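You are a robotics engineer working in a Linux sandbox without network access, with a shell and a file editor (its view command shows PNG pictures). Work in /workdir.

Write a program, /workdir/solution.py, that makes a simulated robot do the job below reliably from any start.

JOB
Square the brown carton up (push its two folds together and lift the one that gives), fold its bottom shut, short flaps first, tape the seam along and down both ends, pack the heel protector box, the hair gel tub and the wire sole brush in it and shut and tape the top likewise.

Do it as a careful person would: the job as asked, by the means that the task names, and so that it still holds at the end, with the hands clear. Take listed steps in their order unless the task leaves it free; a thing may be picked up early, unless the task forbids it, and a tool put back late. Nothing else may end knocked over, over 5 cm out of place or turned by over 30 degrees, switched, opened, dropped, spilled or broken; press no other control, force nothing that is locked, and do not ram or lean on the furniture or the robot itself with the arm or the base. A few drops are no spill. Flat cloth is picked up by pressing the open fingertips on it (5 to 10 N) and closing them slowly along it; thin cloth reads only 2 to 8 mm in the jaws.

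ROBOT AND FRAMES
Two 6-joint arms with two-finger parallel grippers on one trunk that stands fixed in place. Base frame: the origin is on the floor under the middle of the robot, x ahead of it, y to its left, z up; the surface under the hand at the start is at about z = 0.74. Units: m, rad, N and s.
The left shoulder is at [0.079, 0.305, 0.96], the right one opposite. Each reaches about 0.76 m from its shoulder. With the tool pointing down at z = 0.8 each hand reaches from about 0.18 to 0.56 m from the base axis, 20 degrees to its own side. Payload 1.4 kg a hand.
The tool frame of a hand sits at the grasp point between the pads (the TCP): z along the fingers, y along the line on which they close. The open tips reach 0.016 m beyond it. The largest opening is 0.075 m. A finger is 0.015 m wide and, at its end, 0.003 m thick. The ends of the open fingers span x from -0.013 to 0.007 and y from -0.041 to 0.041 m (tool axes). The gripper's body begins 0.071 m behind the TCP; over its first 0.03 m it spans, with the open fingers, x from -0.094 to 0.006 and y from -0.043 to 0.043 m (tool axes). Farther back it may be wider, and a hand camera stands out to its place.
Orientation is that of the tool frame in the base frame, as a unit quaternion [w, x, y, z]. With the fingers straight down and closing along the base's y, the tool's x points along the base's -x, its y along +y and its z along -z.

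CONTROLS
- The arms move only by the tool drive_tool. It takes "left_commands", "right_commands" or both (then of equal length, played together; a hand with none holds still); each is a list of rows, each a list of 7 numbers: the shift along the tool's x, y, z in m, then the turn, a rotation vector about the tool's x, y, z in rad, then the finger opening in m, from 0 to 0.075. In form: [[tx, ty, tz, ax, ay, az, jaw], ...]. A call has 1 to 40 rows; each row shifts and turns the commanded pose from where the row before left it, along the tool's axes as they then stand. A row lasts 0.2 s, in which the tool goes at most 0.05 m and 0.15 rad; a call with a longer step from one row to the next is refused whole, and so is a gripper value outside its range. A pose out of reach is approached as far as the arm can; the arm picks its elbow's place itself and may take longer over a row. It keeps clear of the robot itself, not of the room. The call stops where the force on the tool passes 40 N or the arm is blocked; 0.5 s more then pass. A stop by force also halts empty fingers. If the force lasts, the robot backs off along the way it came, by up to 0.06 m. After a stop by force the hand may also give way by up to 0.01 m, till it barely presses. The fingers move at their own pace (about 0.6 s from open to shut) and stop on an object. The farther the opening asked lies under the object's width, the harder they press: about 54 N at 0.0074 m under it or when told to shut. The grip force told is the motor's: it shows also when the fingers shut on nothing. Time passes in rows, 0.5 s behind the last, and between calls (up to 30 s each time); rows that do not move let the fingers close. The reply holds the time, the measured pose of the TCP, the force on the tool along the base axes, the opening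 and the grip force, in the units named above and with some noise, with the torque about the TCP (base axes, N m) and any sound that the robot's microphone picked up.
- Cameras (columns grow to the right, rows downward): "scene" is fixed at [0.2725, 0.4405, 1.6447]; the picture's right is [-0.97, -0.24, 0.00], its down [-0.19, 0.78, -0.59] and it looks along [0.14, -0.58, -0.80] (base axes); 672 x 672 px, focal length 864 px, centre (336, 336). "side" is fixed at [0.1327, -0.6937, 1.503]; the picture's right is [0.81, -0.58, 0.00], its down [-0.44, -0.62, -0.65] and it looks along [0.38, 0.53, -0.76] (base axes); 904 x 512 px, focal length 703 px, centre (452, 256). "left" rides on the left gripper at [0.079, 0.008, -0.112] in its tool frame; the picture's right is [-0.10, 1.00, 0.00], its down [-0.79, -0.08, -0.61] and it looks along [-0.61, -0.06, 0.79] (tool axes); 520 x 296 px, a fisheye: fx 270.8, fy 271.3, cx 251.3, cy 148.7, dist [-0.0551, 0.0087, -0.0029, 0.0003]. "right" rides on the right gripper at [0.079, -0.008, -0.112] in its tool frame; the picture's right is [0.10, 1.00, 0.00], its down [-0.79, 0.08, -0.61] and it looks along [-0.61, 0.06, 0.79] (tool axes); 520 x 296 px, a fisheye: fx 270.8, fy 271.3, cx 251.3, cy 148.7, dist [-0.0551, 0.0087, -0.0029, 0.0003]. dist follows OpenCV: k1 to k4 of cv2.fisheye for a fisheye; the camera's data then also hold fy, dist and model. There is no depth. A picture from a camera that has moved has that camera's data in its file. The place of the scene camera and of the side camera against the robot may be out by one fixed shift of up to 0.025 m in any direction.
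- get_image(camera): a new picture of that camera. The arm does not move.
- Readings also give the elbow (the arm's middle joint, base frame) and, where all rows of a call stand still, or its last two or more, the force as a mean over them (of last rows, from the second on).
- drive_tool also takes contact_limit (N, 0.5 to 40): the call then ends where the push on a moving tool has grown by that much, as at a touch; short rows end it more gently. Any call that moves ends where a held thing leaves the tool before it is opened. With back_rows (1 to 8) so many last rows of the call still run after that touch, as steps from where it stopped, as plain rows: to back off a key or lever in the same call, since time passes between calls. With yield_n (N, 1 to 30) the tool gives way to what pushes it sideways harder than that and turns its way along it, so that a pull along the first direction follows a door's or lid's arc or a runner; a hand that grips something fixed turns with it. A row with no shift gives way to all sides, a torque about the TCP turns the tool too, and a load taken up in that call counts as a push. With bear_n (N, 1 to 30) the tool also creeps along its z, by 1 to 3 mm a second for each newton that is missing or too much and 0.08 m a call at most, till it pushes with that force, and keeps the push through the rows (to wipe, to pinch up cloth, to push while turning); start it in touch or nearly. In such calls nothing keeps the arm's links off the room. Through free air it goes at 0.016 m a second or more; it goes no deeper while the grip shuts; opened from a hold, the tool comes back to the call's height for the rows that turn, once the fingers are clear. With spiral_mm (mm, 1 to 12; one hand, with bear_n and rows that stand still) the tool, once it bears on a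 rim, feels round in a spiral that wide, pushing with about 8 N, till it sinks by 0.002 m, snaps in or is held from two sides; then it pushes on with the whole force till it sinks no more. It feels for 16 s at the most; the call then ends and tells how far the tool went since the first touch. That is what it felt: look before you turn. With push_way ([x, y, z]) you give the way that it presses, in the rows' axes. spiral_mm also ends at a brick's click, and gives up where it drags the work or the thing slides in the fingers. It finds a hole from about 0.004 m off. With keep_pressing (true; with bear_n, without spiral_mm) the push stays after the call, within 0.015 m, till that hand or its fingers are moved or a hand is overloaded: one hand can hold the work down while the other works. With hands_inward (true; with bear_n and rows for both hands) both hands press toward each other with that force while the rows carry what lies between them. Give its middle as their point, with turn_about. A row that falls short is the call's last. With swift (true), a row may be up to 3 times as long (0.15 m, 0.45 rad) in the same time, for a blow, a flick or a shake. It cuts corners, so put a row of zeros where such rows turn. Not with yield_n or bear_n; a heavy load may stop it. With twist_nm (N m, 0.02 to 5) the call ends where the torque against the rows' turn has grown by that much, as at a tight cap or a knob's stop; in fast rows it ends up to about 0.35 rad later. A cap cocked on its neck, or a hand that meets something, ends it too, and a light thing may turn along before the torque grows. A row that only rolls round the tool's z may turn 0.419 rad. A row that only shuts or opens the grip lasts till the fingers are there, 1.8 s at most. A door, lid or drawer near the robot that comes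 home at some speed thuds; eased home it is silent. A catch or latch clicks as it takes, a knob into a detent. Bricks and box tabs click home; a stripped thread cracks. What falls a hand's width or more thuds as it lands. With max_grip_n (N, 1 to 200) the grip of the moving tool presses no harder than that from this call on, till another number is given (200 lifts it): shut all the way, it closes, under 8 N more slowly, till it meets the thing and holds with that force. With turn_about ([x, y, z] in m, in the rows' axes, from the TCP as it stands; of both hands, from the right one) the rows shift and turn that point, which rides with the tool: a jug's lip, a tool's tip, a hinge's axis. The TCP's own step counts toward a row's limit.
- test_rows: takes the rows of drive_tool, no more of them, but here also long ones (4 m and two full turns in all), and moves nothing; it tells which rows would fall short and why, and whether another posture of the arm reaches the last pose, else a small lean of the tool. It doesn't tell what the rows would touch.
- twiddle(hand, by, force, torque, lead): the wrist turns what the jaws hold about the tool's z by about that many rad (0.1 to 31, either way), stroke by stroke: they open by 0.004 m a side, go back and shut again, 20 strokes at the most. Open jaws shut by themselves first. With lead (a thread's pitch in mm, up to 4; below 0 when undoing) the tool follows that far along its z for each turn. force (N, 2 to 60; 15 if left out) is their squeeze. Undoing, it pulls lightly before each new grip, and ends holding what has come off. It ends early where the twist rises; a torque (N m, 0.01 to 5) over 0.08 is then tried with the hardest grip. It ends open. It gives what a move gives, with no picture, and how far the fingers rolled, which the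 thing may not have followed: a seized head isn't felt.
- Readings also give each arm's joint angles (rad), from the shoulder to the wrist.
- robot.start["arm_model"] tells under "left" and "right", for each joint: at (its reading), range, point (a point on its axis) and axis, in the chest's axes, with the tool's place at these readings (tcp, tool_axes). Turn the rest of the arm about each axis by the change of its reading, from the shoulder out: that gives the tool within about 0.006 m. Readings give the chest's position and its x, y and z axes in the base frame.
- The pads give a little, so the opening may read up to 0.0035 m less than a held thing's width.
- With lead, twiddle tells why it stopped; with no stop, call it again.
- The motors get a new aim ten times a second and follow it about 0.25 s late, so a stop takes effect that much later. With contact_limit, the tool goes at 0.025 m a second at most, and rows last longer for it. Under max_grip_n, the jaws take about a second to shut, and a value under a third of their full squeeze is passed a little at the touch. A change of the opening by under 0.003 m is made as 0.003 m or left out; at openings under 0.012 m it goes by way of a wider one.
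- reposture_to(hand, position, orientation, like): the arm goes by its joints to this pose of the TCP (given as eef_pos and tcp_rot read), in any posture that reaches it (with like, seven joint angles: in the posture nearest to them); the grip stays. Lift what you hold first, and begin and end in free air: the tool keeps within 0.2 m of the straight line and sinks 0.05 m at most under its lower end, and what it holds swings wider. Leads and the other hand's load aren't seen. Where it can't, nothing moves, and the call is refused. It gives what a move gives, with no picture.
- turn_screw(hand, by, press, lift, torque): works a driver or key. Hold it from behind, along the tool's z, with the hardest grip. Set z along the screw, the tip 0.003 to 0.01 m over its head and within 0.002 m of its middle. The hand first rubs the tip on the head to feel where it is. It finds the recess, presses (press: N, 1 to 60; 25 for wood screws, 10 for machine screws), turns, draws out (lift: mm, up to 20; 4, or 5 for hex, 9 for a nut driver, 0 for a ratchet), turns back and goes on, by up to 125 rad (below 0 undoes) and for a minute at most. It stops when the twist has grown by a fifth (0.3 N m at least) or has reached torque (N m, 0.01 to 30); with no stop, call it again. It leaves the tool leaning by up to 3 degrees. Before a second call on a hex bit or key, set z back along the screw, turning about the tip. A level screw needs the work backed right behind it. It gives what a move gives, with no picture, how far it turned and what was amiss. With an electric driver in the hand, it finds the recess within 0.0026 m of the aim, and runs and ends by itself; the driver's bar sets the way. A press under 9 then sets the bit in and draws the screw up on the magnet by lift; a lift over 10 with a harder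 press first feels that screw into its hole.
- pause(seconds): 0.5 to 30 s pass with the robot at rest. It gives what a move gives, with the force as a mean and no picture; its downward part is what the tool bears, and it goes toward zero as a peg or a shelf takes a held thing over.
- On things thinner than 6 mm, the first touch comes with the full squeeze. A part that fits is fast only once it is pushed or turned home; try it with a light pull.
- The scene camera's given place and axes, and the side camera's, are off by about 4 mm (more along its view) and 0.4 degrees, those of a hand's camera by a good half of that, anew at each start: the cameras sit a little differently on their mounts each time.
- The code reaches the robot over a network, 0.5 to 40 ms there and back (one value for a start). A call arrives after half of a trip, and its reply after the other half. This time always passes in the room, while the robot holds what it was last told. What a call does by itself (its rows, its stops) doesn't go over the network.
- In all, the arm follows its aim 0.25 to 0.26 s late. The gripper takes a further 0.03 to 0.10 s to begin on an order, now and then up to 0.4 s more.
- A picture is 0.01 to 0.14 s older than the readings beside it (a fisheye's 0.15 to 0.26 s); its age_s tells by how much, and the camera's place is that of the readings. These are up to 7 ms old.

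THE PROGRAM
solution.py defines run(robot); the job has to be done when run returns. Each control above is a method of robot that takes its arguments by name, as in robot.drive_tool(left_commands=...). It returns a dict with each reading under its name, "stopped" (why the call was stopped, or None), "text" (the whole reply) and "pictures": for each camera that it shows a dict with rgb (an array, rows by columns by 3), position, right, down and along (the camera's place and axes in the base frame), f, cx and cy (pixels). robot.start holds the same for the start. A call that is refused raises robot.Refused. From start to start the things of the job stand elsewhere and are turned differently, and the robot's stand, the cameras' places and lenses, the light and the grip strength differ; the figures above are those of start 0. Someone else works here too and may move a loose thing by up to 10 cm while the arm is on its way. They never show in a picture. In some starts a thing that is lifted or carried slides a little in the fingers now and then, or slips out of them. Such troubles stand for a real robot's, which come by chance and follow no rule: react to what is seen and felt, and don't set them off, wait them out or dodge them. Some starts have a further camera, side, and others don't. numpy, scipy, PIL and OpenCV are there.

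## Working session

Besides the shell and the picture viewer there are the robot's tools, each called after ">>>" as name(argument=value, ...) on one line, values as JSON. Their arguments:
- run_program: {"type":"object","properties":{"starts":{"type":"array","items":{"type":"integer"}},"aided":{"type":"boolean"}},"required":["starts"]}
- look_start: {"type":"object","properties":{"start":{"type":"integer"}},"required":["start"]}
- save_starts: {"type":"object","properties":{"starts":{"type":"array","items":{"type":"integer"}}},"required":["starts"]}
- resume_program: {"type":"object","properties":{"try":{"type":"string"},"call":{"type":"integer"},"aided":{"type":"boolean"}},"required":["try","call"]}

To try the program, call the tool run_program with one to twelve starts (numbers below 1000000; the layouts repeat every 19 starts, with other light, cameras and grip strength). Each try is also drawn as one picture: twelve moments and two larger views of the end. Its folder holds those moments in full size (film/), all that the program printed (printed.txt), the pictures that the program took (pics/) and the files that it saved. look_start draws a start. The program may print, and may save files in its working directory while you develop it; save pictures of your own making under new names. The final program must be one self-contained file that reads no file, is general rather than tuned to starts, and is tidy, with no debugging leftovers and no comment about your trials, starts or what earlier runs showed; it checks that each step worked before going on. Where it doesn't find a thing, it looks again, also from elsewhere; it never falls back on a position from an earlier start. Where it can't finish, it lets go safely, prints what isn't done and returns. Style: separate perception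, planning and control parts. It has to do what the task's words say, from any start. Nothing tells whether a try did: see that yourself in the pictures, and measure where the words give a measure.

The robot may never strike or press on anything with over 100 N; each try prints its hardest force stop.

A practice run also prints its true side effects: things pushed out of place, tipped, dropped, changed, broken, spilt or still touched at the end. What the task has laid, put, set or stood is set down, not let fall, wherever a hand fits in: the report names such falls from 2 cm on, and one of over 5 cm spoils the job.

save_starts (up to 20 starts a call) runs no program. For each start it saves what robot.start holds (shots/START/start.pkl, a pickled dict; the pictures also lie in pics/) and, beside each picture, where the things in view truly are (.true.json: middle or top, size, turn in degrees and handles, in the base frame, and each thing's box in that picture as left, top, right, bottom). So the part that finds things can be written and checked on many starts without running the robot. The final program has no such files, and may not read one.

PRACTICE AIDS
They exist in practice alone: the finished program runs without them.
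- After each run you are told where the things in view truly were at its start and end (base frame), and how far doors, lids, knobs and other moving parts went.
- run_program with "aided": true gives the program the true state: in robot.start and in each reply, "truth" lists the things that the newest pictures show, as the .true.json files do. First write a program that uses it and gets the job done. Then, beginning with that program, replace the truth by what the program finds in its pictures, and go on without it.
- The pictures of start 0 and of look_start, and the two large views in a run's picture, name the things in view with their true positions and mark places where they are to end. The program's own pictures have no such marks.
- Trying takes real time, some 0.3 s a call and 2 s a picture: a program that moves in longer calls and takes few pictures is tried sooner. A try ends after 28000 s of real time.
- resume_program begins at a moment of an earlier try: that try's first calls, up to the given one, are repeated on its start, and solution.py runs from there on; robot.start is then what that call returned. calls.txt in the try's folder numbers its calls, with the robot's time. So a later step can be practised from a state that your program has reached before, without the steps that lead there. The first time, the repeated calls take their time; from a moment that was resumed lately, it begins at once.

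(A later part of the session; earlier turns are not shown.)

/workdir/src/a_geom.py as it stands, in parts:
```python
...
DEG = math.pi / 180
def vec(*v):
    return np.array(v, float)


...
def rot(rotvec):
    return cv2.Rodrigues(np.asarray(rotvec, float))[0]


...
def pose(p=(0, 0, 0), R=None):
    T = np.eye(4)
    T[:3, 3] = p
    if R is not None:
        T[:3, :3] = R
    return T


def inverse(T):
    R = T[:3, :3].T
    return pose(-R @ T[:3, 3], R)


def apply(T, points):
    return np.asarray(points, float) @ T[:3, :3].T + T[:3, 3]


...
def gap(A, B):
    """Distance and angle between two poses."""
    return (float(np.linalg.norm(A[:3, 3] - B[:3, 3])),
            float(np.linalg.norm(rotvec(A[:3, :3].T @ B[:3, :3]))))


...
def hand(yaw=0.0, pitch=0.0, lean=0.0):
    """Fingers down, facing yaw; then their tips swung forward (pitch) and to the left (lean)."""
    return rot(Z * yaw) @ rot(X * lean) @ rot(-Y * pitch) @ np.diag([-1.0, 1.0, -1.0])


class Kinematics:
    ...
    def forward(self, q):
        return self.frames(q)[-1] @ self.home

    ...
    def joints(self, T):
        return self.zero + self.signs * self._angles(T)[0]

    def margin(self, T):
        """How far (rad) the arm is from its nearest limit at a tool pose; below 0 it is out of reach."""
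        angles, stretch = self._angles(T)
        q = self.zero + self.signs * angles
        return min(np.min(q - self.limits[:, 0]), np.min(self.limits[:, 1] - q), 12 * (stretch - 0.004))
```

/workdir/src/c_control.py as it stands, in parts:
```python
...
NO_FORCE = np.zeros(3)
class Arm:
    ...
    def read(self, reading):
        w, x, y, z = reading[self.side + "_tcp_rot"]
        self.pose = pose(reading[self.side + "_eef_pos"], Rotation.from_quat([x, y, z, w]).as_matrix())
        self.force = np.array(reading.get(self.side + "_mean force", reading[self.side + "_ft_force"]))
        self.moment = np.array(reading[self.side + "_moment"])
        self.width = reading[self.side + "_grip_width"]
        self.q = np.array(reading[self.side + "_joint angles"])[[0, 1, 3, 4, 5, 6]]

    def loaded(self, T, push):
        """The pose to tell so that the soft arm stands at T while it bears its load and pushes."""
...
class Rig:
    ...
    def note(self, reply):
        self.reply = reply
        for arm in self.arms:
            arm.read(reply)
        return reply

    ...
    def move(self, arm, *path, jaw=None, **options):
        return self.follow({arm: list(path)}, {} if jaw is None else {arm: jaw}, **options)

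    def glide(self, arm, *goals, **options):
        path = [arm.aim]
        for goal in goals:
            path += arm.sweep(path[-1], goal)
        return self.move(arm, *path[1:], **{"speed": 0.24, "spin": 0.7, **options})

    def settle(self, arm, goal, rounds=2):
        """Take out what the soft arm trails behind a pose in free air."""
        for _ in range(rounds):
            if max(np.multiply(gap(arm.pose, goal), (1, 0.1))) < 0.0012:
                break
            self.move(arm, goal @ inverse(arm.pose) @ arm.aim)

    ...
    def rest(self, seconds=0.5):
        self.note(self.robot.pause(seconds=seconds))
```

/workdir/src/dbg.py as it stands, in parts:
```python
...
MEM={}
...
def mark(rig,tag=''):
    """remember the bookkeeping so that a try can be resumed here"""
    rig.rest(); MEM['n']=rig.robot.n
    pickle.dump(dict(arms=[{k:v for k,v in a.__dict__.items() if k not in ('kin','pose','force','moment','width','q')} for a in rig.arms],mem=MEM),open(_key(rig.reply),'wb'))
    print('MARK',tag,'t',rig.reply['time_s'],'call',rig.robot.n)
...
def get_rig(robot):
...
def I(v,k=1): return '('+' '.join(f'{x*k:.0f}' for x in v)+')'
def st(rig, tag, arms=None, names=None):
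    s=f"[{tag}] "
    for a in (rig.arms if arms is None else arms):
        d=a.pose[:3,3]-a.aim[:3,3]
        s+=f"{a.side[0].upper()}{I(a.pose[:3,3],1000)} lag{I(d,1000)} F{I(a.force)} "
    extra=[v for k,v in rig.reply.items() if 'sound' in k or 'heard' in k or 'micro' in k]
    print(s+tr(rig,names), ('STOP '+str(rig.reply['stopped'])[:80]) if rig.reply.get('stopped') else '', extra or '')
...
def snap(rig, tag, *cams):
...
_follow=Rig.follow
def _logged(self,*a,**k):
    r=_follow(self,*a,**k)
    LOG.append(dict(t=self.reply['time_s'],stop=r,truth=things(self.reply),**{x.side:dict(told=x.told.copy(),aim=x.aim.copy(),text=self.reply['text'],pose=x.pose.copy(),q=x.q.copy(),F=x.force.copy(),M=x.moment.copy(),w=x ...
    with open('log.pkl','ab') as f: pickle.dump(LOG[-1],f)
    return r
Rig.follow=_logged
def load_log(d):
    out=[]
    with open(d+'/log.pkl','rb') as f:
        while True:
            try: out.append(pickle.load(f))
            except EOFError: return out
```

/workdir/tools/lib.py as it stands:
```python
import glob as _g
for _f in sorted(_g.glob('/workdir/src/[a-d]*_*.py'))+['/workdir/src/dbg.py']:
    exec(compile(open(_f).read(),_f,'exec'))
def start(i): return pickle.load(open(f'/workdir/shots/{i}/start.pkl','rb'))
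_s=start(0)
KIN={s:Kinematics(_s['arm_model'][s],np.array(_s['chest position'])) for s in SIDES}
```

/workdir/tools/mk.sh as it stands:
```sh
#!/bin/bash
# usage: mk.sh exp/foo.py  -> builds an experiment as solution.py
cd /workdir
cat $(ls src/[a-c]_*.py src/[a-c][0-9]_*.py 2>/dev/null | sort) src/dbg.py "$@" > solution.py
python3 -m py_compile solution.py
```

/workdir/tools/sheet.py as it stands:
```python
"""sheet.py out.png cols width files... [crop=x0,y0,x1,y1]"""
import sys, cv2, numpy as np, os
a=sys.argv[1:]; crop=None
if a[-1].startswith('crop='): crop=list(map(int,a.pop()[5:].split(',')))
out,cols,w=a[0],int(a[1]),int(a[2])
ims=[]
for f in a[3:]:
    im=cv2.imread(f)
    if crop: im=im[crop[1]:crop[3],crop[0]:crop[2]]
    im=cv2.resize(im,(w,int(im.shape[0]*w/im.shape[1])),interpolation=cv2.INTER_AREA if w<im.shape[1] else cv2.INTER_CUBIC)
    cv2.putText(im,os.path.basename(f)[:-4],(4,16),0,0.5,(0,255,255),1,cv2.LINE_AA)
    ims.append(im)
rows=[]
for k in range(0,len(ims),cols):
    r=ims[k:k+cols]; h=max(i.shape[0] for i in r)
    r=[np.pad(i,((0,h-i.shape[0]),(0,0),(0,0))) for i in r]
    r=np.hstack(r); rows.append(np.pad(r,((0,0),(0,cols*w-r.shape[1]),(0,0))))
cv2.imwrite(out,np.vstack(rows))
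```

View /workdir/tmp/a.png

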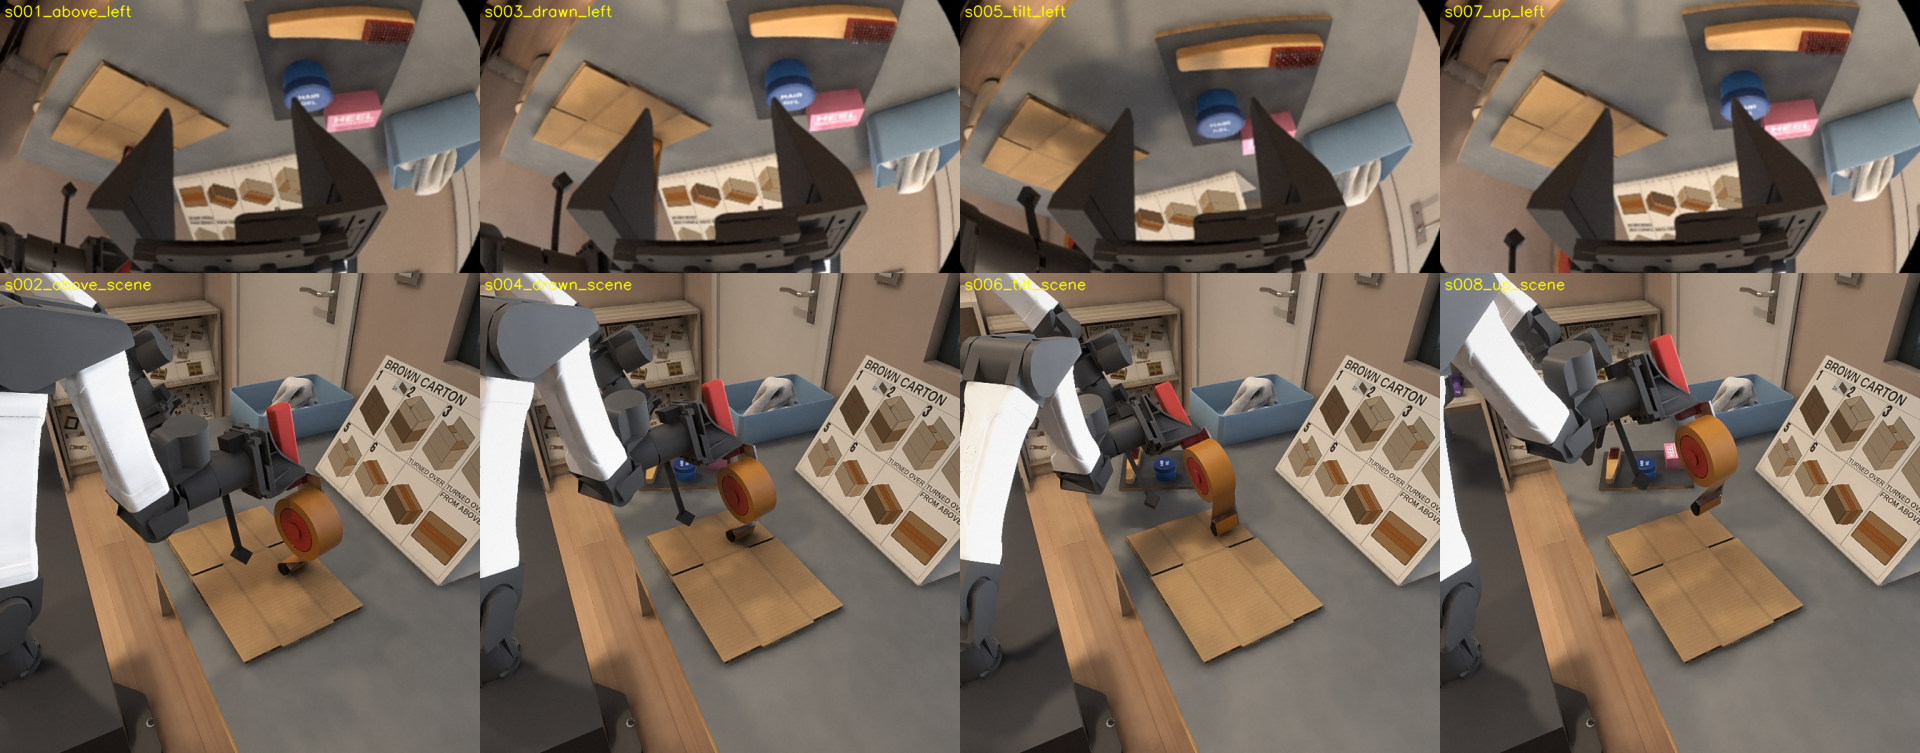

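```bash
cd /workdir && cat > tmp/t.py <<'EOF'
exec(open('/workdir/tools/lib.py').read())
k=KIN['right']
for d in ('runs/012_start15','runs/013_start15'):
  for e in load_log(d):
    r=e['right']; 
    print(round(e['t'],1),'q',r['q'],'q-told',r['q']-k.joints(r['told']),'fk-pose',I(k.forward(r['q'])[:3,3]-r['pose'][:3,3],1000),'F',I(r['F']),r['M'], 'L',I(e['left']['pose'][:3,3]-e['left']['told'][:3,3],1000))
print(e['right']['text'][:1500])
EOF
python3 tmp/t.py
```

```text
3.2 q [-0.489  0.775  1.185  1.18   1.573 -0.59 ] q-told [ 0.0014 -0.0183  0.0254 -0.0087  0.0022  0.0052] fk-pose (0 -0 0) F (-9 5 -1) [ 0.    0.   -0.06] L (0 -0 0)
4.5 q [-0.49   0.913  1.349  0.871  1.573 -0.592] q-told [ 0.0004 -0.011   0.0125 -0.0102  0.0022  0.0032] fk-pose (0 0 -0) F (-3 2 1) [ 0.01  0.07 -0.02] L (0 0 0)
5.2 q [-0.49   0.923  1.344  0.88   1.573 -0.595] q-told [ 0.     -0.0111  0.0183 -0.0091  0.0025  0.0025] fk-pose (-0 0 -0) F (-3 1 1) [-0.02  0.   -0.03] L (0 0 0)
6.0 q [-0.49   0.929  1.33   0.883  1.573 -0.593] q-told [ 0.0002 -0.005   0.0098 -0.0055  0.0039  0.0034] fk-pose (-0 0 -0) F (-4 2 1) [-0.03 -0.04 -0.03] L (0 0 0)
7.2 q [-0.492  0.929  1.332  0.88   1.569 -0.595] q-told [-0.0018 -0.005   0.0118 -0.0085 -0.0001  0.0014] fk-pose (-0 1 -1) F (0 -0 -0) [ 0.03  0.04 -0.01] L (0 0 0)
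8.1 q [-0.49   0.892  1.309  0.998  1.574 -0.595] q-told [0.0004 0.0341 0.02   0.0033 0.0032 0.0002] fk-pose (0 0 -0) F (-2 1 -5) [-0.07  0.29 -0.02] L (0 0 0)
11.9 q [-0.562  1.082  1.03   1.038  1.58  -1.644] q-told [ 0.0028  0.001  -0.0006  0.008   0.0092  0.003 ] fk-pose (-0 0 0) F (3 -3 2) [0.22 0.05 0.1 ] L (0 0 0)
13.4 q [-0.56   1.082  1.028  1.04   1.583 -1.644] q-told [ 0.0048  0.001  -0.0026  0.01    0.0122  0.003 ] fk-pose (0 0 0) F (-2 1 0) [ 0.   -0.01  0.04] L (0 0 0)
14.6 q [-0.562  0.993  0.892  1.265  1.576 -1.644] q-told [ 0.0028 -0.0059  0.0269 -0.0126  0.0052  0.003 ] fk-pose (0 -0 -0) F (6 -2 -2) [-0.02 -0.06 -0.07] L (0 0 0)
21.9 q [-0.7    1.051  0.773  1.314  1.571  1.347] q-told [ 0.0054 -0.0104  0.0186 -0.0118  0.0002 -0.007 ] fk-pose (0 0 -1) F (9 -7 1) [0.07 0.05 0.06] L (0 0 0)
23.1 q [-0.703  1.121  0.951  1.061  1.571  1.346] q-told [ 0.0024 -0.0106  0.0121 -0.0101  0.0002 -0.008 ] fk-pose (-0 1 -1) F (8 -6 -1) [0.05 0.07 0.03] L (0 0 0)
23.8 q [-0.705  1.141  0.932  1.077  1.569  1.356] q-told [ 0.0016 -0.0033  0.0051 -0.0042 -0.0024 -0.0059] fk-pose (0 0 -0) F (-8 6 1) [-0.02 -0.02  0.07] L (0 0 0)
24.7 q [-0.705  1.136  0.948  1.065  1.571  1.354] q-told [ 0.0015  0.0013  0.0132 -0.0077 -0.0017 -0.0053] fk-pose (0 0 -0) F (-8 8 1) [-0.02 -0.06 -0.04] L (0 0 0)
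25.9 q [-0.707  1.138  0.939  1.072  1.571  1.356] q-told [-0.0005  0.0033  0.0042 -0.0007 -0.0017 -0.0033] fk-pose (-0 0 -0) F (-3 3 -0) [-0.07 -0.14  0.04] L (0 0 0)
27.3 q [-0.703  1.119  0.524  1.499  1.606  1.358] q-told [ 0.0035  0.018   0.0034 -0.0217  0.0333 -0.0013] fk-pose (0 0 -0) F (8 -6 -3) [-0.18  0.03 -0.02] L (0 0 0)
29.4 q [-0.737  0.981  0.658  1.51   1.607  1.33 ] q-told [ 0.0392  0.0677  0.1069 -0.1677  0.0343  0.0404] fk-pose (-0 0 -0) F (11 -11 -2) [-0.23  0.1  -0.02] L (0 0 0)
36.2 q [ 0.454  0.279  2.56  -1.243  2.026  0.016] q-told [-0.0358  0.2592 -0.0246 -0.2094 -0.0345  0.016 ] fk-pose (-0 1 0) F (4 1 -3) [0.24 0.08 0.09] L (0 0 0)
39.4 q [ 0.291  0.326  2.634 -1.447  1.695 -0.26 ] q-told [-0.0216  0.2975 -0.0347 -0.1911 -0.0221  0.0162] fk-pose (0 0 -0) F (1 2 -1) [ 0.19  0.16 -0.11] L (0 0 0)
43.4 q [ 0.291  0.325  2.634 -1.445  1.696 -0.26 ] q-told [-0.0216  0.2965 -0.0347 -0.1891 -0.0211  0.0162] fk-pose (0 -0 -0) F (0 0 -1) [0.09 0.17 0.01] L (-0 1 -0)
44.5 q [ 0.291  0.349  2.634 -1.487  1.696 -0.26 ] q-told [-0.0216  0.1521 -0.0905 -0.1701 -0.0211  0.0028] fk-pose (0 -0 -0) F (-2 -1 1) [0.11 0.1  0.  ] L (-0 1 -0)
47.7 q [ 0.384  0.36   2.615 -1.477  1.787 -0.278] q-told [-0.0413  0.147  -0.0862 -0.1674 -0.0428 -0.0152] fk-pose (0 0 -0) F (-1 -2 1) [0.03 0.04 0.03] L (-1 1 -0)
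48.8 q [ 0.485  0.38   2.585 -1.475  1.892 -0.298] q-told [-0.0469  0.1424 -0.0797 -0.1774 -0.0444 -0.0352] fk-pose (-0 -1 -0) F (2 -1 -1) [0.03 0.09 0.09] L (-1 1 -0)
50.0 q [ 0.579  0.396  2.541 -1.443  1.983 -0.309] q-told [-0.0516  0.1266 -0.075  -0.1621 -0.0521 -0.0463] fk-pose (-0 -0 0) F (-2 -1 -0) [ 0.12 -0.05  0.04] L (-1 1 -0)
51.1 q [ 0.668  0.438  2.484 -1.435  2.07  -0.328] q-told [-0.0527  0.1309 -0.0721 -0.176  -0.0552 -0.0653] fk-pose (-0 0 -1) F (-2 -2 0) [0.06 0.06 0.04] L (-1 0 -0)
54.0 q [ 0.81   0.576  2.34  -1.45   2.21  -0.592] q-told [-0.0625  0.1221 -0.0745 -0.1661 -0.0668 -0.0859] fk-pose (0 -0 -0) F (1 -1 -6) [ 0.14 -0.05  0.08] L (-1 1 -0)
55.5 q [ 0.894  0.752  2.159 -1.527  2.353 -0.834] q-told [-0.0887  0.1072 -0.0924 -0.1921 -0.0334 -0.0826] fk-pose (-0 0 0) F (-2 -9 0) [0.47 0.13 0.62] L (0 17 -3)
56.7 q [ 0.913  0.808  2.087 -1.543  2.393 -0.913] q-told [-0.1445 -0.0498  0.0134 -0.1505 -0.0671  0.0864] fk-pose (1 -0 1) F (-2 -10 3) [0.62 0.5  0.98] L (-0 33 -7)
57.4 q [ 0.923  0.831  2.061 -1.541  2.412 -0.935] q-told [-0.1681 -0.1746  0.1111 -0.1116 -0.0808  0.2315] fk-pose (-0 0 -1) F (-4 -13 3) [0.62 0.45 1.31] L (-1 39 -9)
61.5 q [ 0.714  0.208  2.407 -1.154  2.128 -0.483] q-told [-0.2362 -0.138   0.1466 -0.0258 -0.2257  0.2476] fk-pose (-0 0 -1) F (4 5 -6) [ 0.23 -0.04 -0.09] L (-5 7 -5)
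time_s: 61.5
left_eef_pos: [0.3551, 0.1268, 0.8545]
left_tcp_rot: [0.229, 0.322, 0.915, -0.081]
left_ft_force: [1.1, 0.6, -0.7]
left_moment: [0.06, 0.04, 0.08]
left_grip_width: 0.075
left_gripper_force: 0.1
left_joint angles: [0.51, 0.134, 0.0, 2.239, 0.284, 1.491, -0.147]
left_elbow: [0.1079, 0.273, 1.222]
right_eef_pos: [0.4745, -0.0806, 1.0212]
right_tcp_rot: [0.733, -0.192, 0.645, -0.1]
right_ft_force: [3.9, 5.4, -6.5]
right_moment: [0.23, -0.04, -0.09]
right_grip_width: 0.0218
right_gripper_force: 59.2
right_joint angles: [0.714, 0.208, 0.0, 2.407, -1.154, 2.128, -0.483]
right_elbow: [0.1162, -0.251, 1.2179]
right joints allow a turn about the tool's z of: [2.443, -1.396]
chest position: [0.0, 0.0001, 0.9599]
chest axes: [[1.0, 0.0, 0.0], [0.0, 1.0, 0.0], [0.0, 0.0, 1.0]]
```

```bash
cd /workdir
python3 - <<'EOF'
exec(open('/workdir/tools/lib.py').read())
print(KIN['right'].limits)
import glob
a=cv2.imread('runs/013_start15/s006_tilt_scene.png')[200:420,260:440]
b=cv2.imread('runs/013_start15/s008_up_scene.png')[160:380,290:470]
c=cv2.imread('runs/012_start15/s001_nat_right.png')
r=lambda i:cv2.resize(i,None,fx=3.5,fy=3.5,interpolation=cv2.INTER_CUBIC)
cv2.imwrite('tmp/a.png',np.hstack([r(a),r(b)]))
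EOF
ls tmp; ls runs/002_start0 | head -40
```

```text
[[-2.5831  3.0194]
 [-1.5359  2.0595]
 [ 0.0349  3.0543]
 [-1.5359  1.5359]
 [ 0.0349  3.1067]
 [-2.0595  2.0595]]
a.png
gun.png
leaf.png
ov0.png
ov1.png
ov2.png
ov3.png
s.png
side.png
t.py
calls.txt
film
film.png
pics
printed.txt
solution.py
```

View /workdir/tmp/a.png

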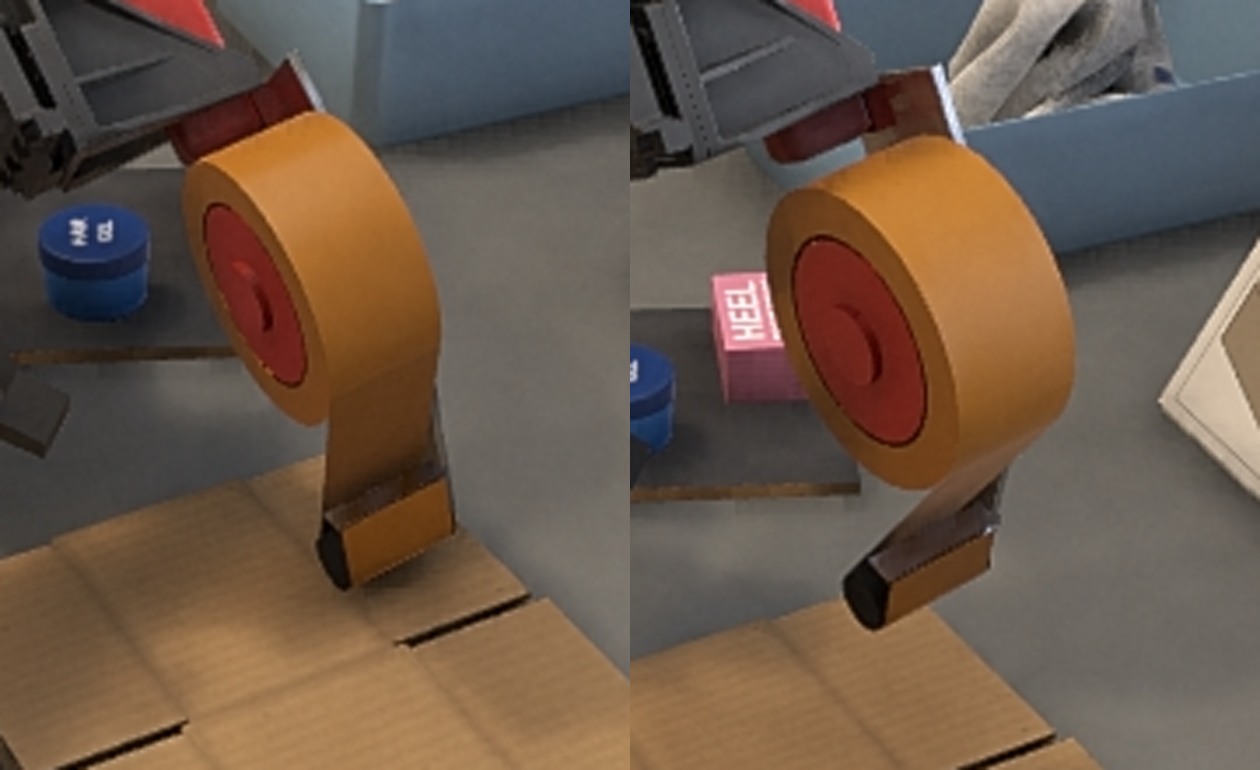

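View /workdir/tmp/gun.png

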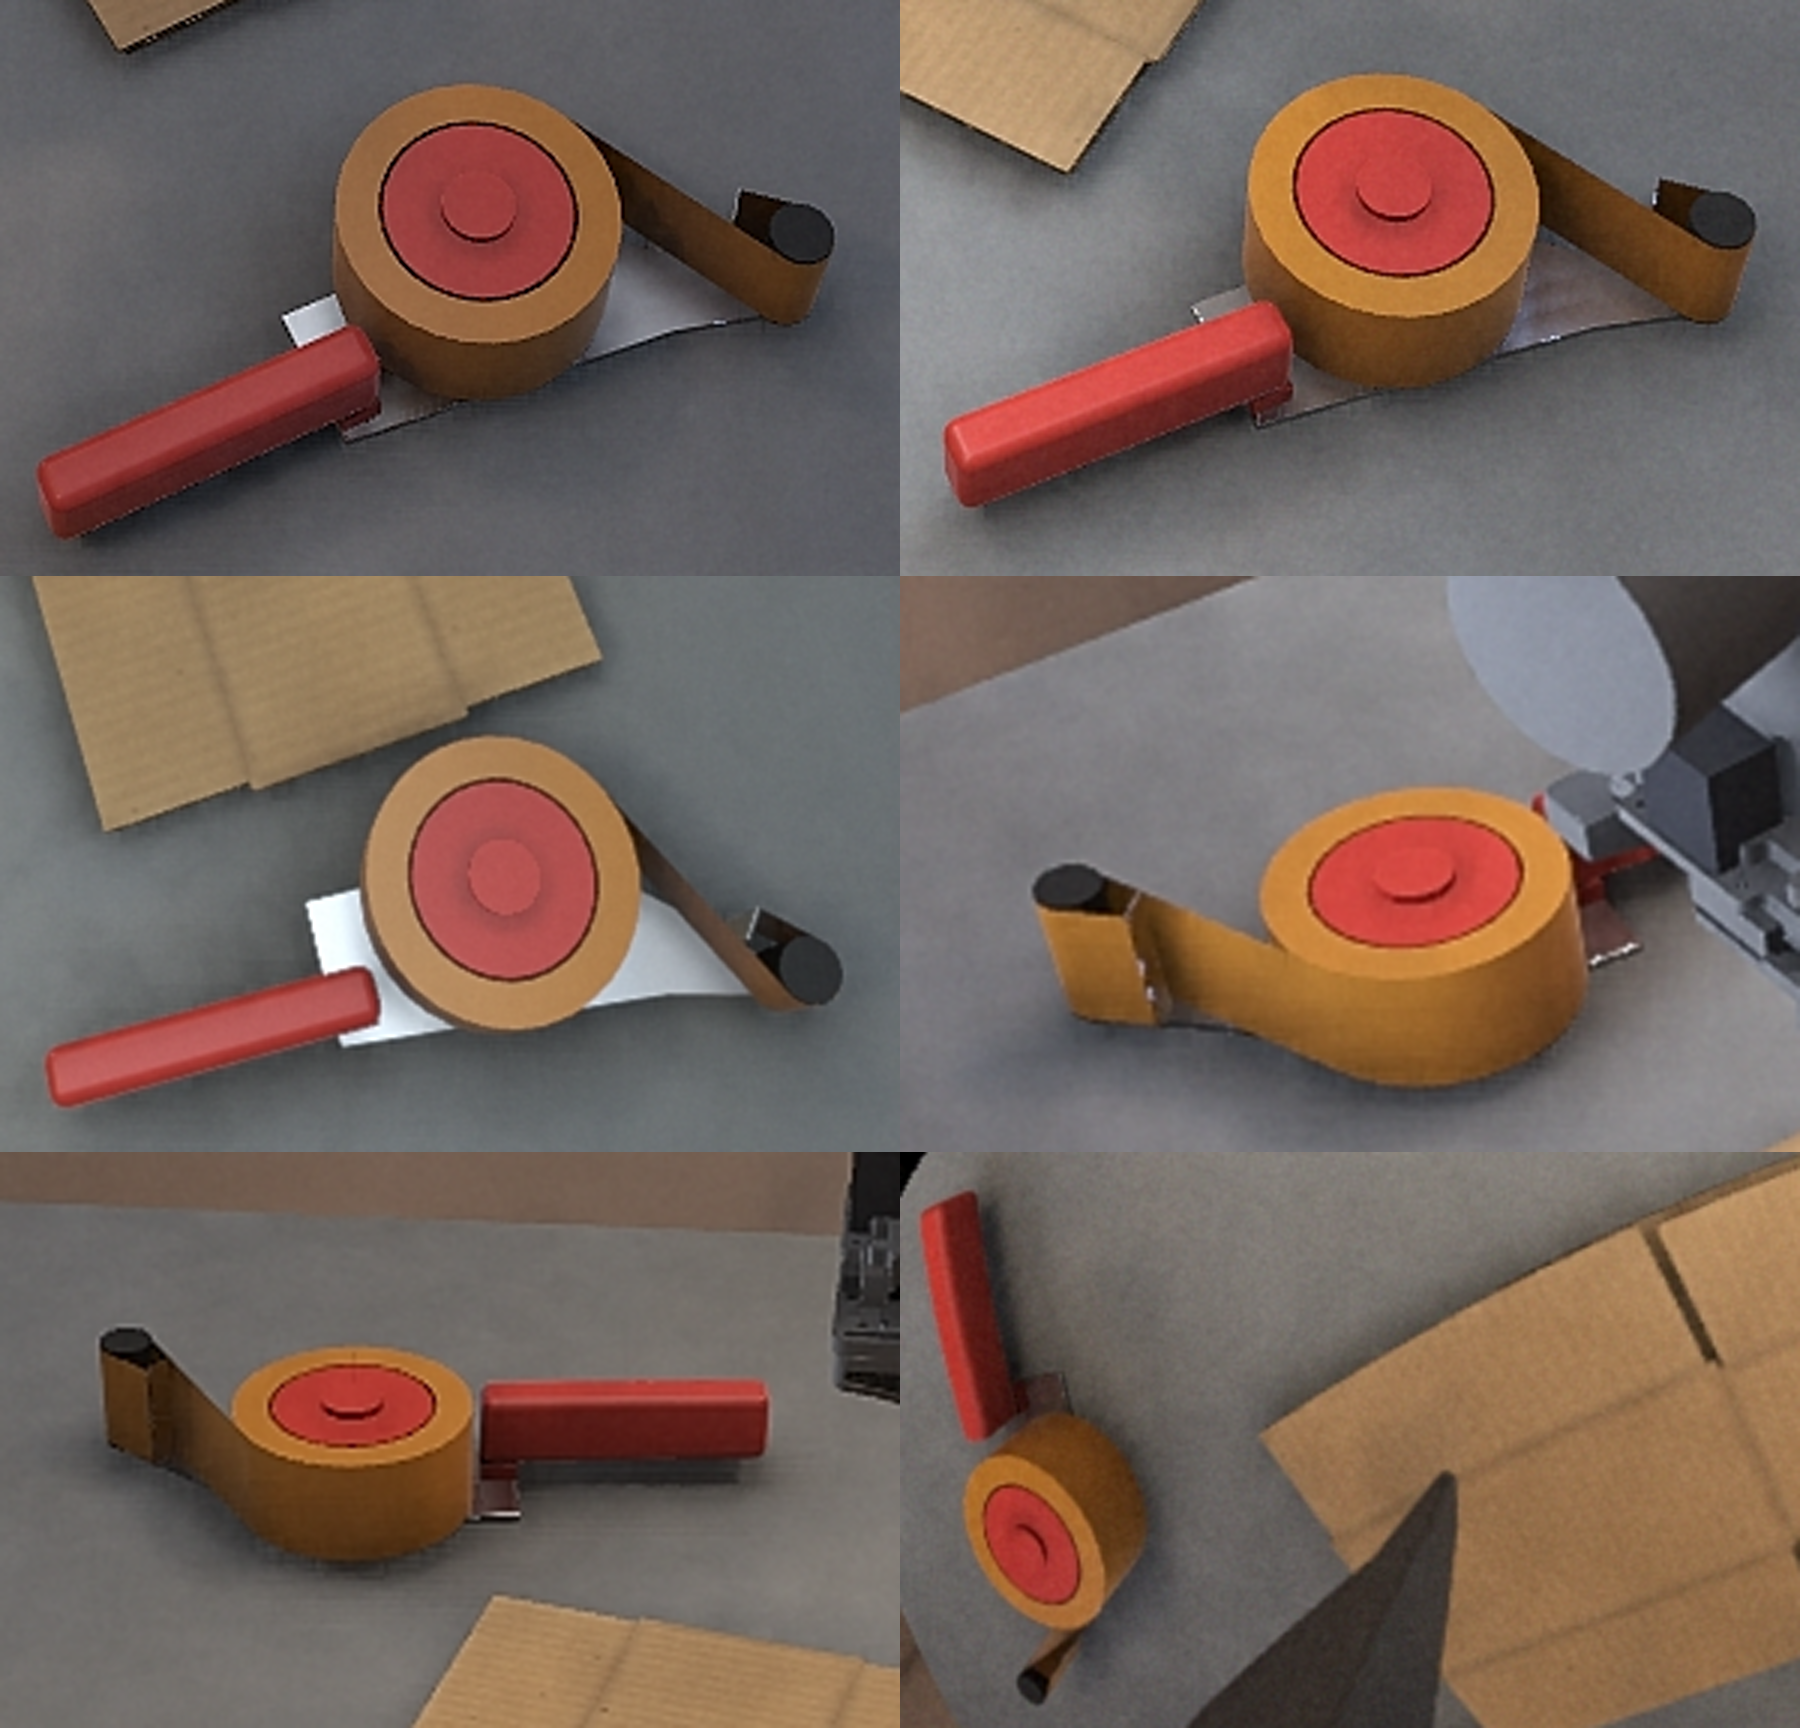

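View /workdir/tmp/leaf.png

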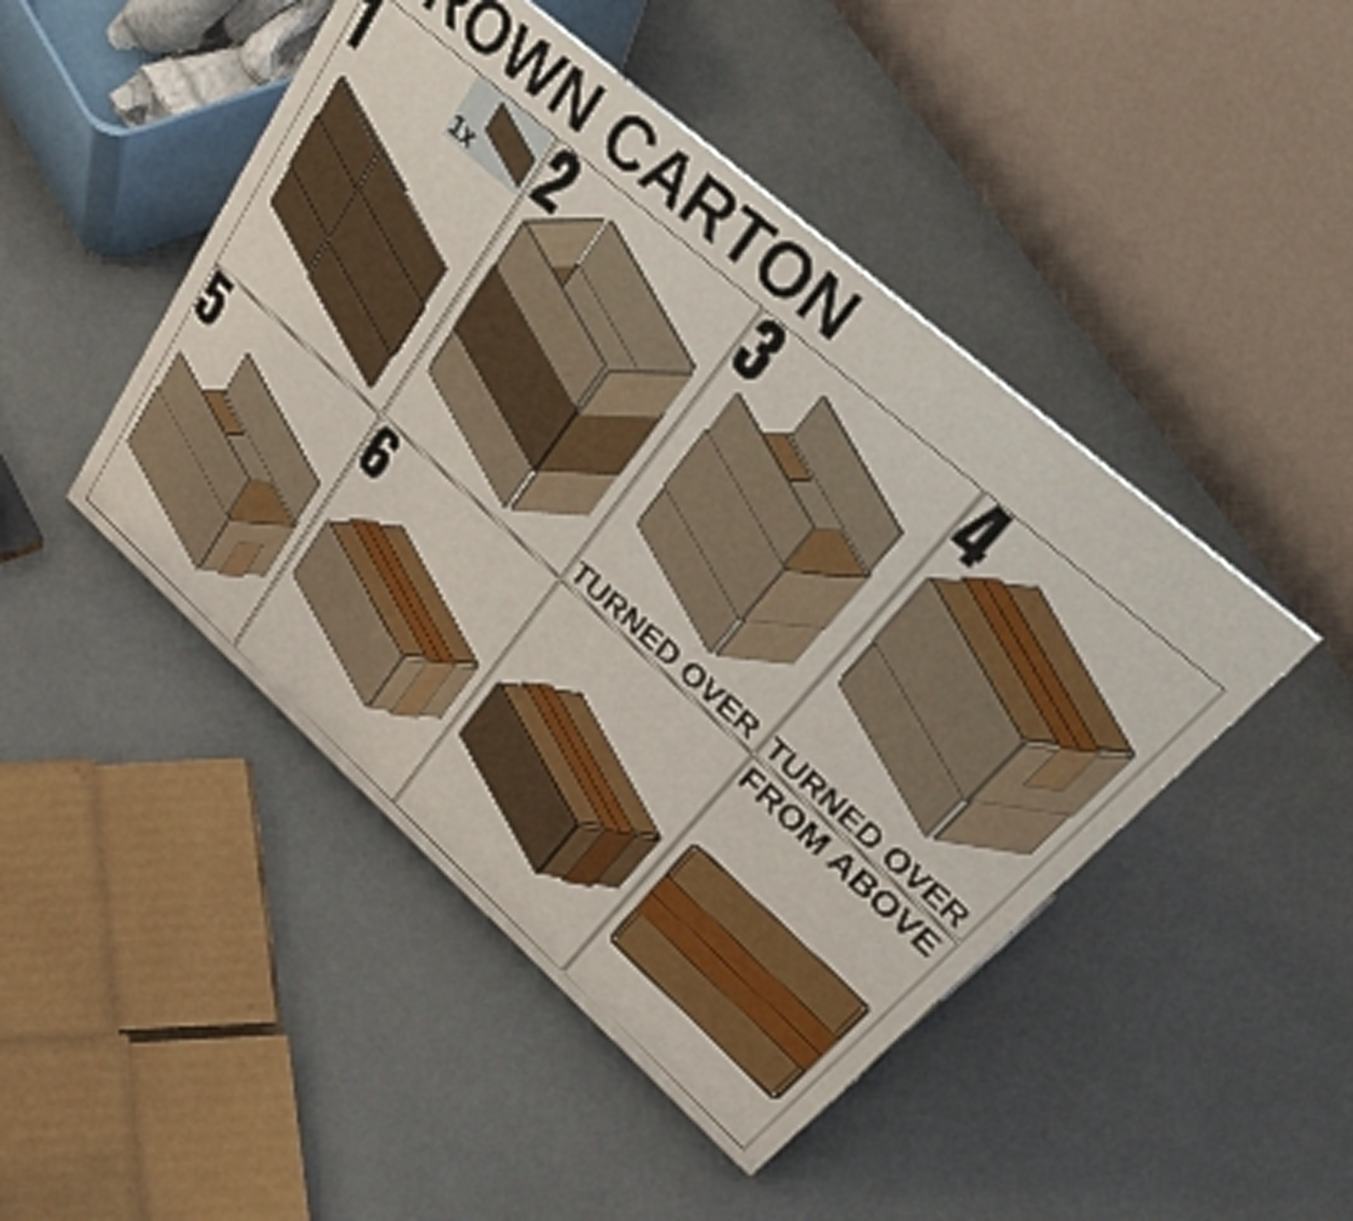

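```bash
cd /workdir && python3 - <<'EOF'
s=open('/workdir/src/c_control.py').read()
s=s.replace('''    def settle(self''','''    def reposture(self, arm, goal):
        """Go to a pose by the joints; this also ties the robot's commanded pose to the one on record."""
        told = arm.loaded(goal, NO_FORCE)
        x, y, z, w = Rotation.from_matrix(told[:3, :3]).as_quat()
        self.note(self.robot.reposture_to(hand=arm.side, position=told[:3, 3].tolist(), orientation=[w, x, y, z]))
        arm.aim, arm.push, arm.told = goal, NO_FORCE, told

    def settle(self''')
open('/workdir/src/c_control.py','w').write(s)
s=open('/workdir/src/dbg.py').read()
s=s.replace('''def _logged(self,*a,**k):
    r=_follow(self,*a,**k)
''','''def _logged(self,*a,**k):
    for arm,p in a[0].items():
        m=min(arm.kin.margin(arm.loaded(*(s if isinstance(s,tuple) else (s,NO_FORCE)))) for s in p)
        if m<0.01: print('!!MARGIN',arm.side,round(m,3))
    r=_follow(self,*a,**k)
    extra=[l for l in self.reply['text'].split('\\n') if not l.startswith(('time_s','left','right','chest'))]
    if extra: print('   TEXT',' | '.join(extra)[:300])
''')
open('/workdir/src/dbg.py','w').write(s)
EOF
cat > exp/g2.py <<'EOF'
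ROLLER=vec(0.1415,-0.0505,0)
def run(robot):
    rig=get_rig(robot); L,R=rig.arms
    hold=MEM['hold']; C=MEM['C']
    R.weight=4.0; R.weight_at=apply(hold,[0.015,0,0]); R.point=apply(hold,ROLLER)
    def gun(p,travel,tilt):
        t=vec(math.cos(travel),math.sin(travel),0); side=np.cross(Z,t)
        G=rot(side*tilt)@np.column_stack([-Z,-t,np.cross(-Z,-t)])
        return pose(p-G@ROLLER,G)@inverse(hold)
    p=vec(0.50,-0.29,0.80); tr_=100*DEG; t=vec(math.cos(tr_),math.sin(tr_),0)
    N=['red tape gun']
    rig.glide(L,pose([0.36,0.3,0.95],hand()))
    rig.reposture(R,gun(p,tr_,25*DEG)); rig.rest(); st(rig,'above',[R],N); print(gap(R.pose,R.aim), R.kin.margin(R.aim), R.q-R.kin.joints(R.told))
    mark(rig)
    p[2]=0.762
    f=-Z*12
    rig.move(R,gun(p,tr_,25*DEG),(gun(p,tr_,25*DEG),f),speed=0.05); rig.rest(); st(rig,'press',[R],N)
    for k in range(3):
        p=p+t*0.03
        rig.move(R,(gun(p,tr_,25*DEG),f),speed=0.05); st(rig,'draw',[R],N)
    snap(rig,'drawn','scene'); mark(rig)
    for a in (0,-25,-45,-60):
        rig.move(R,(gun(p,tr_,a*DEG),f*0.4),speed=0.05); st(rig,f'tilt{a}',[R],N)
    snap(rig,'tilt','scene')
    rig.move(R,gun(p+Z*0.06,tr_,-40*DEG),speed=0.05); st(rig,'up',[R],N)
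    snap(rig,'up','scene')
EOF
tools/mk.sh exp/g2.py
```

```text
(no output)
```

>>> resume_program(try="012_start15", call=23, aided=true)

```text
start 15: the program ran to its end; ended at 63 s after 18 calls; force stops 0; side effects: tape gun is still touched; picture: runs/014_start15/film.png
truly, at the start (base frame, m): brown carton middle [0.442, -0.12, 0.742], turned -86.0 degrees; heel protector box middle [0.568, 0.175, 0.764], turned 72.0 degrees; brown carton inside top [0.4, -0.123, 0.808], turned -86.0 degrees; hair gel tub middle [0.475, 0.141, 0.766], turned 69.0 degrees; wire sole brush middle [0.416, 0.207, 0.761], turned 66.0 degrees; brown carton left bottom flap middle [0.362, -0.09, 0.748], turned to 0.0 degrees (shut 90.0, open 0.0); brown carton front bottom flap middle [0.361, -0.125, 0.742], turned to 0.0 degrees (shut 90.0, open 0.0); brown carton left wall middle [0.44, -0.085, 0.748], turned to 2.0 degrees (shut 90.0, open 0.0); goods board middle [0.492, 0.177, 0.744], turned 69.0 degrees; brown carton back bottom flap middle [0.369, -0.255, 0.75], turned to 0.0 degrees (shut 90.0, open 0.0); brown carton right bottom flap middle [0.375, -0.29, 0.744], turned to -0.0 degrees (shut 90.0, open 0.0); brown carton back wall middle [0.45, -0.25, 0.75], turned to 178.0 degrees (shut 90.0, open 0.0); brown carton left top flap middle [0.517, -0.08, 0.748], turned to 0.0 degrees (shut 90.0, open 0.0); brown carton front top flap middle [0.523, -0.115, 0.742], turned to 0.0 degrees (shut 90.0, open 0.0); brown carton right wall middle [0.452, -0.285, 0.744], turned to 2.0 degrees (shut 90.0, open 0.0); brown carton back top flap middle [0.531, -0.245, 0.75], turned to 0.0 degrees (shut 90.0, open 0.0)
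truly, at the end (base frame, m): brown carton middle [0.442, -0.12, 0.742], turned -86.0 degrees; heel protector box middle [0.568, 0.175, 0.764], turned 72.0 degrees; brown carton inside top [0.4, -0.123, 0.808], turned -86.0 degrees; hair gel tub middle [0.475, 0.141, 0.766], turned 69.0 degrees; wire sole brush middle [0.416, 0.207, 0.761], turned 66.0 degrees; red tape gun middle [0.488, -0.259, 0.927], turned 112.0 degrees; brown carton back top flap middle [0.531, -0.244, 0.75], turned to 0.4 degrees (shut 90.0, open 0.0); brown carton back wall middle [0.45, -0.25, 0.75], turned to 178.0 degrees (shut 90.0, open 0.0); brown carton right top flap middle [0.53, -0.28, 0.744], turned to 0.1 degrees (shut 90.0, open 0.0); brown carton right wall middle [0.453, -0.285, 0.744], turned to 2.0 degrees (shut 90.0, open 0.0); brown carton back bottom flap middle [0.369, -0.255, 0.75], turned to 0.0 degrees (shut 90.0, open 0.0); brown carton right bottom flap middle [0.375, -0.29, 0.744], turned to 0.0 degrees (shut 90.0, open 0.0); brown carton front top flap middle [0.523, -0.115, 0.742], turned to 0.1 degrees (shut 90.0, open 0.0); goods board middle [0.492, 0.177, 0.744], turned 69.0 degrees; brown carton left top flap middle [0.517, -0.08, 0.748], turned to 0.4 degrees (shut 90.0, open 0.0); brown carton left wall middle [0.44, -0.085, 0.748], turned to 2.0 degrees (shut 90.0, open 0.0)
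truly, parts that move: brown carton left bottom flap turns from 90 (shut) to 0 (open) degrees: 0 at the start, 0 to 0 on the way, 0 at the end; brown carton front bottom flap turns from 90 (shut) to 0 (open) degrees: 0 at the start, 0 to 0 on the way, 0 at the end; brown carton left wall turns from 90 (shut) to 0 (open) degrees: 2 at the start, 2 to 2 on the way, 2 at the end; brown carton back bottom flap turns from 90 (shut) to 0 (open) degrees: 0 at the start, 0 to 0 on the way, 0 at the end; brown carton right bottom flap turns from 90 (shut) to 0 (open) degrees: -0 at the start, -0 to -0 on the way, 0 at the end; brown carton back wall turns from 90 (shut) to 0 (open) degrees: 178 at the start, 178 to 178 on the way, 178 at the end; brown carton left top flap turns from 90 (shut) to 0 (open) degrees: 0 at the start, 0 to 0.4 on the way, 0.4 at the end; brown carton front top flap turns from 90 (shut) to 0 (open) degrees: 0 at the start, 0 to 0.1 on the way, 0.1 at the end
resume at [38.3     0.3517  0.1793  0.9529  0.4922 -0.1704  0.9475] nearest 0.00029999999999996696
[above] R(498 -244 988) lag(2 -2 4) F(1 1 -4) C[0.442 -0.12 0.742] y-86 t0|W 2 2|b ? -0 ? 0|t 0 -0 0 1|gun [0.496 -0.28 0.956] y-76.0 t92  
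(0.005057056844452858, 0.02409472083756473) 0.3843774002539828 [-0.0015  0.0264  0.0146  0.0766  0.0131  0.0243]
MARK  t 42.6 call 27
[press] R(493 -244 938) lag(-4 -2 -8) F(-1 1 8) C[0.442 -0.12 0.745] y-86 t2|W 2 2|b ? 0 0 0|t 0 0 0 0|gun [0.49 -0.278 0.911] y-80.0 t90  
[draw] R(489 -222 938) lag(-2 -9 -8) F(1 -3 5) C[0.442 -0.12 0.745] y-86 t2|W 2 2|b ? 0 0 0|t 0 0 0 0|gun [0.486 -0.26 0.911] y-81.0 t90  
[draw] R(485 -193 938) lag(-1 -10 -8) F(-0 -2 7) C[0.442 -0.12 0.745] y-86 t2|W 2 2|b ? 0 0 0|t 0 0 0 0|gun [0.483 -0.232 0.911] y-82.0 t90  
[draw] R(479 -164 938) lag(-1 -10 -8) F(0 -2 8) C[0.442 -0.12 0.745] y-86 t2|W 2 2|b 0 ? 0 0|t 0 0 -0 0|gun [0.477 -0.203 0.912] y-81.0 t90  
MARK  t 51.9 call 34
[tilt0] R(495 -236 948) lag(0 -2 -1) F(1 1 -3) C[0.442 -0.12 0.742] y-86 t0|W 2 2|b ? 0 0 0|t 0 0 0 0|gun [0.49 -0.254 0.906] y-27.0 t91  
[tilt-25] R(508 -310 916) lag(-0 -1 -1) F(-1 0 1) C[0.442 -0.12 0.742] y-86 t0|W 2 2|b ? 0 ? 0|t 0 0 0 0|gun [0.499 -0.308 0.872] y97.0 t91  
!!MARGIN right -0.111
[tilt-45] R(512 -330 898) lag(-4 25 28) F(-1 2 0) C[0.442 -0.12 0.742] y-86 t0|W 2 2|b ? 0 ? 0|t 0 0 0 0|gun [0.502 -0.32 0.854] y98.0 t90  
!!MARGIN right -0.218
[tilt-60] R(514 -337 890) lag(-5 40 65) F(0 1 1) C[0.442 -0.12 0.742] y-86 t0|W 2 2|b ? 0 ? 0|t 0 0 0 0|gun [0.504 -0.325 0.848] y99.0 t90  
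[up] R(500 -253 972) lag(-15 92 29) F(-0 -1 -5) C[0.442 -0.12 0.742] y-86 t0|W 2 2|b ? 0 ? 0|t 0 0 0 0|gun [0.488 -0.259 0.926] y112.0 t87
```

```bash
cd /workdir && python3 tools/sheet.py tmp/a.png 3 600 runs/014_start15/s00*_scene.png crop=150,200,550,600
```

```text
(no output)
```

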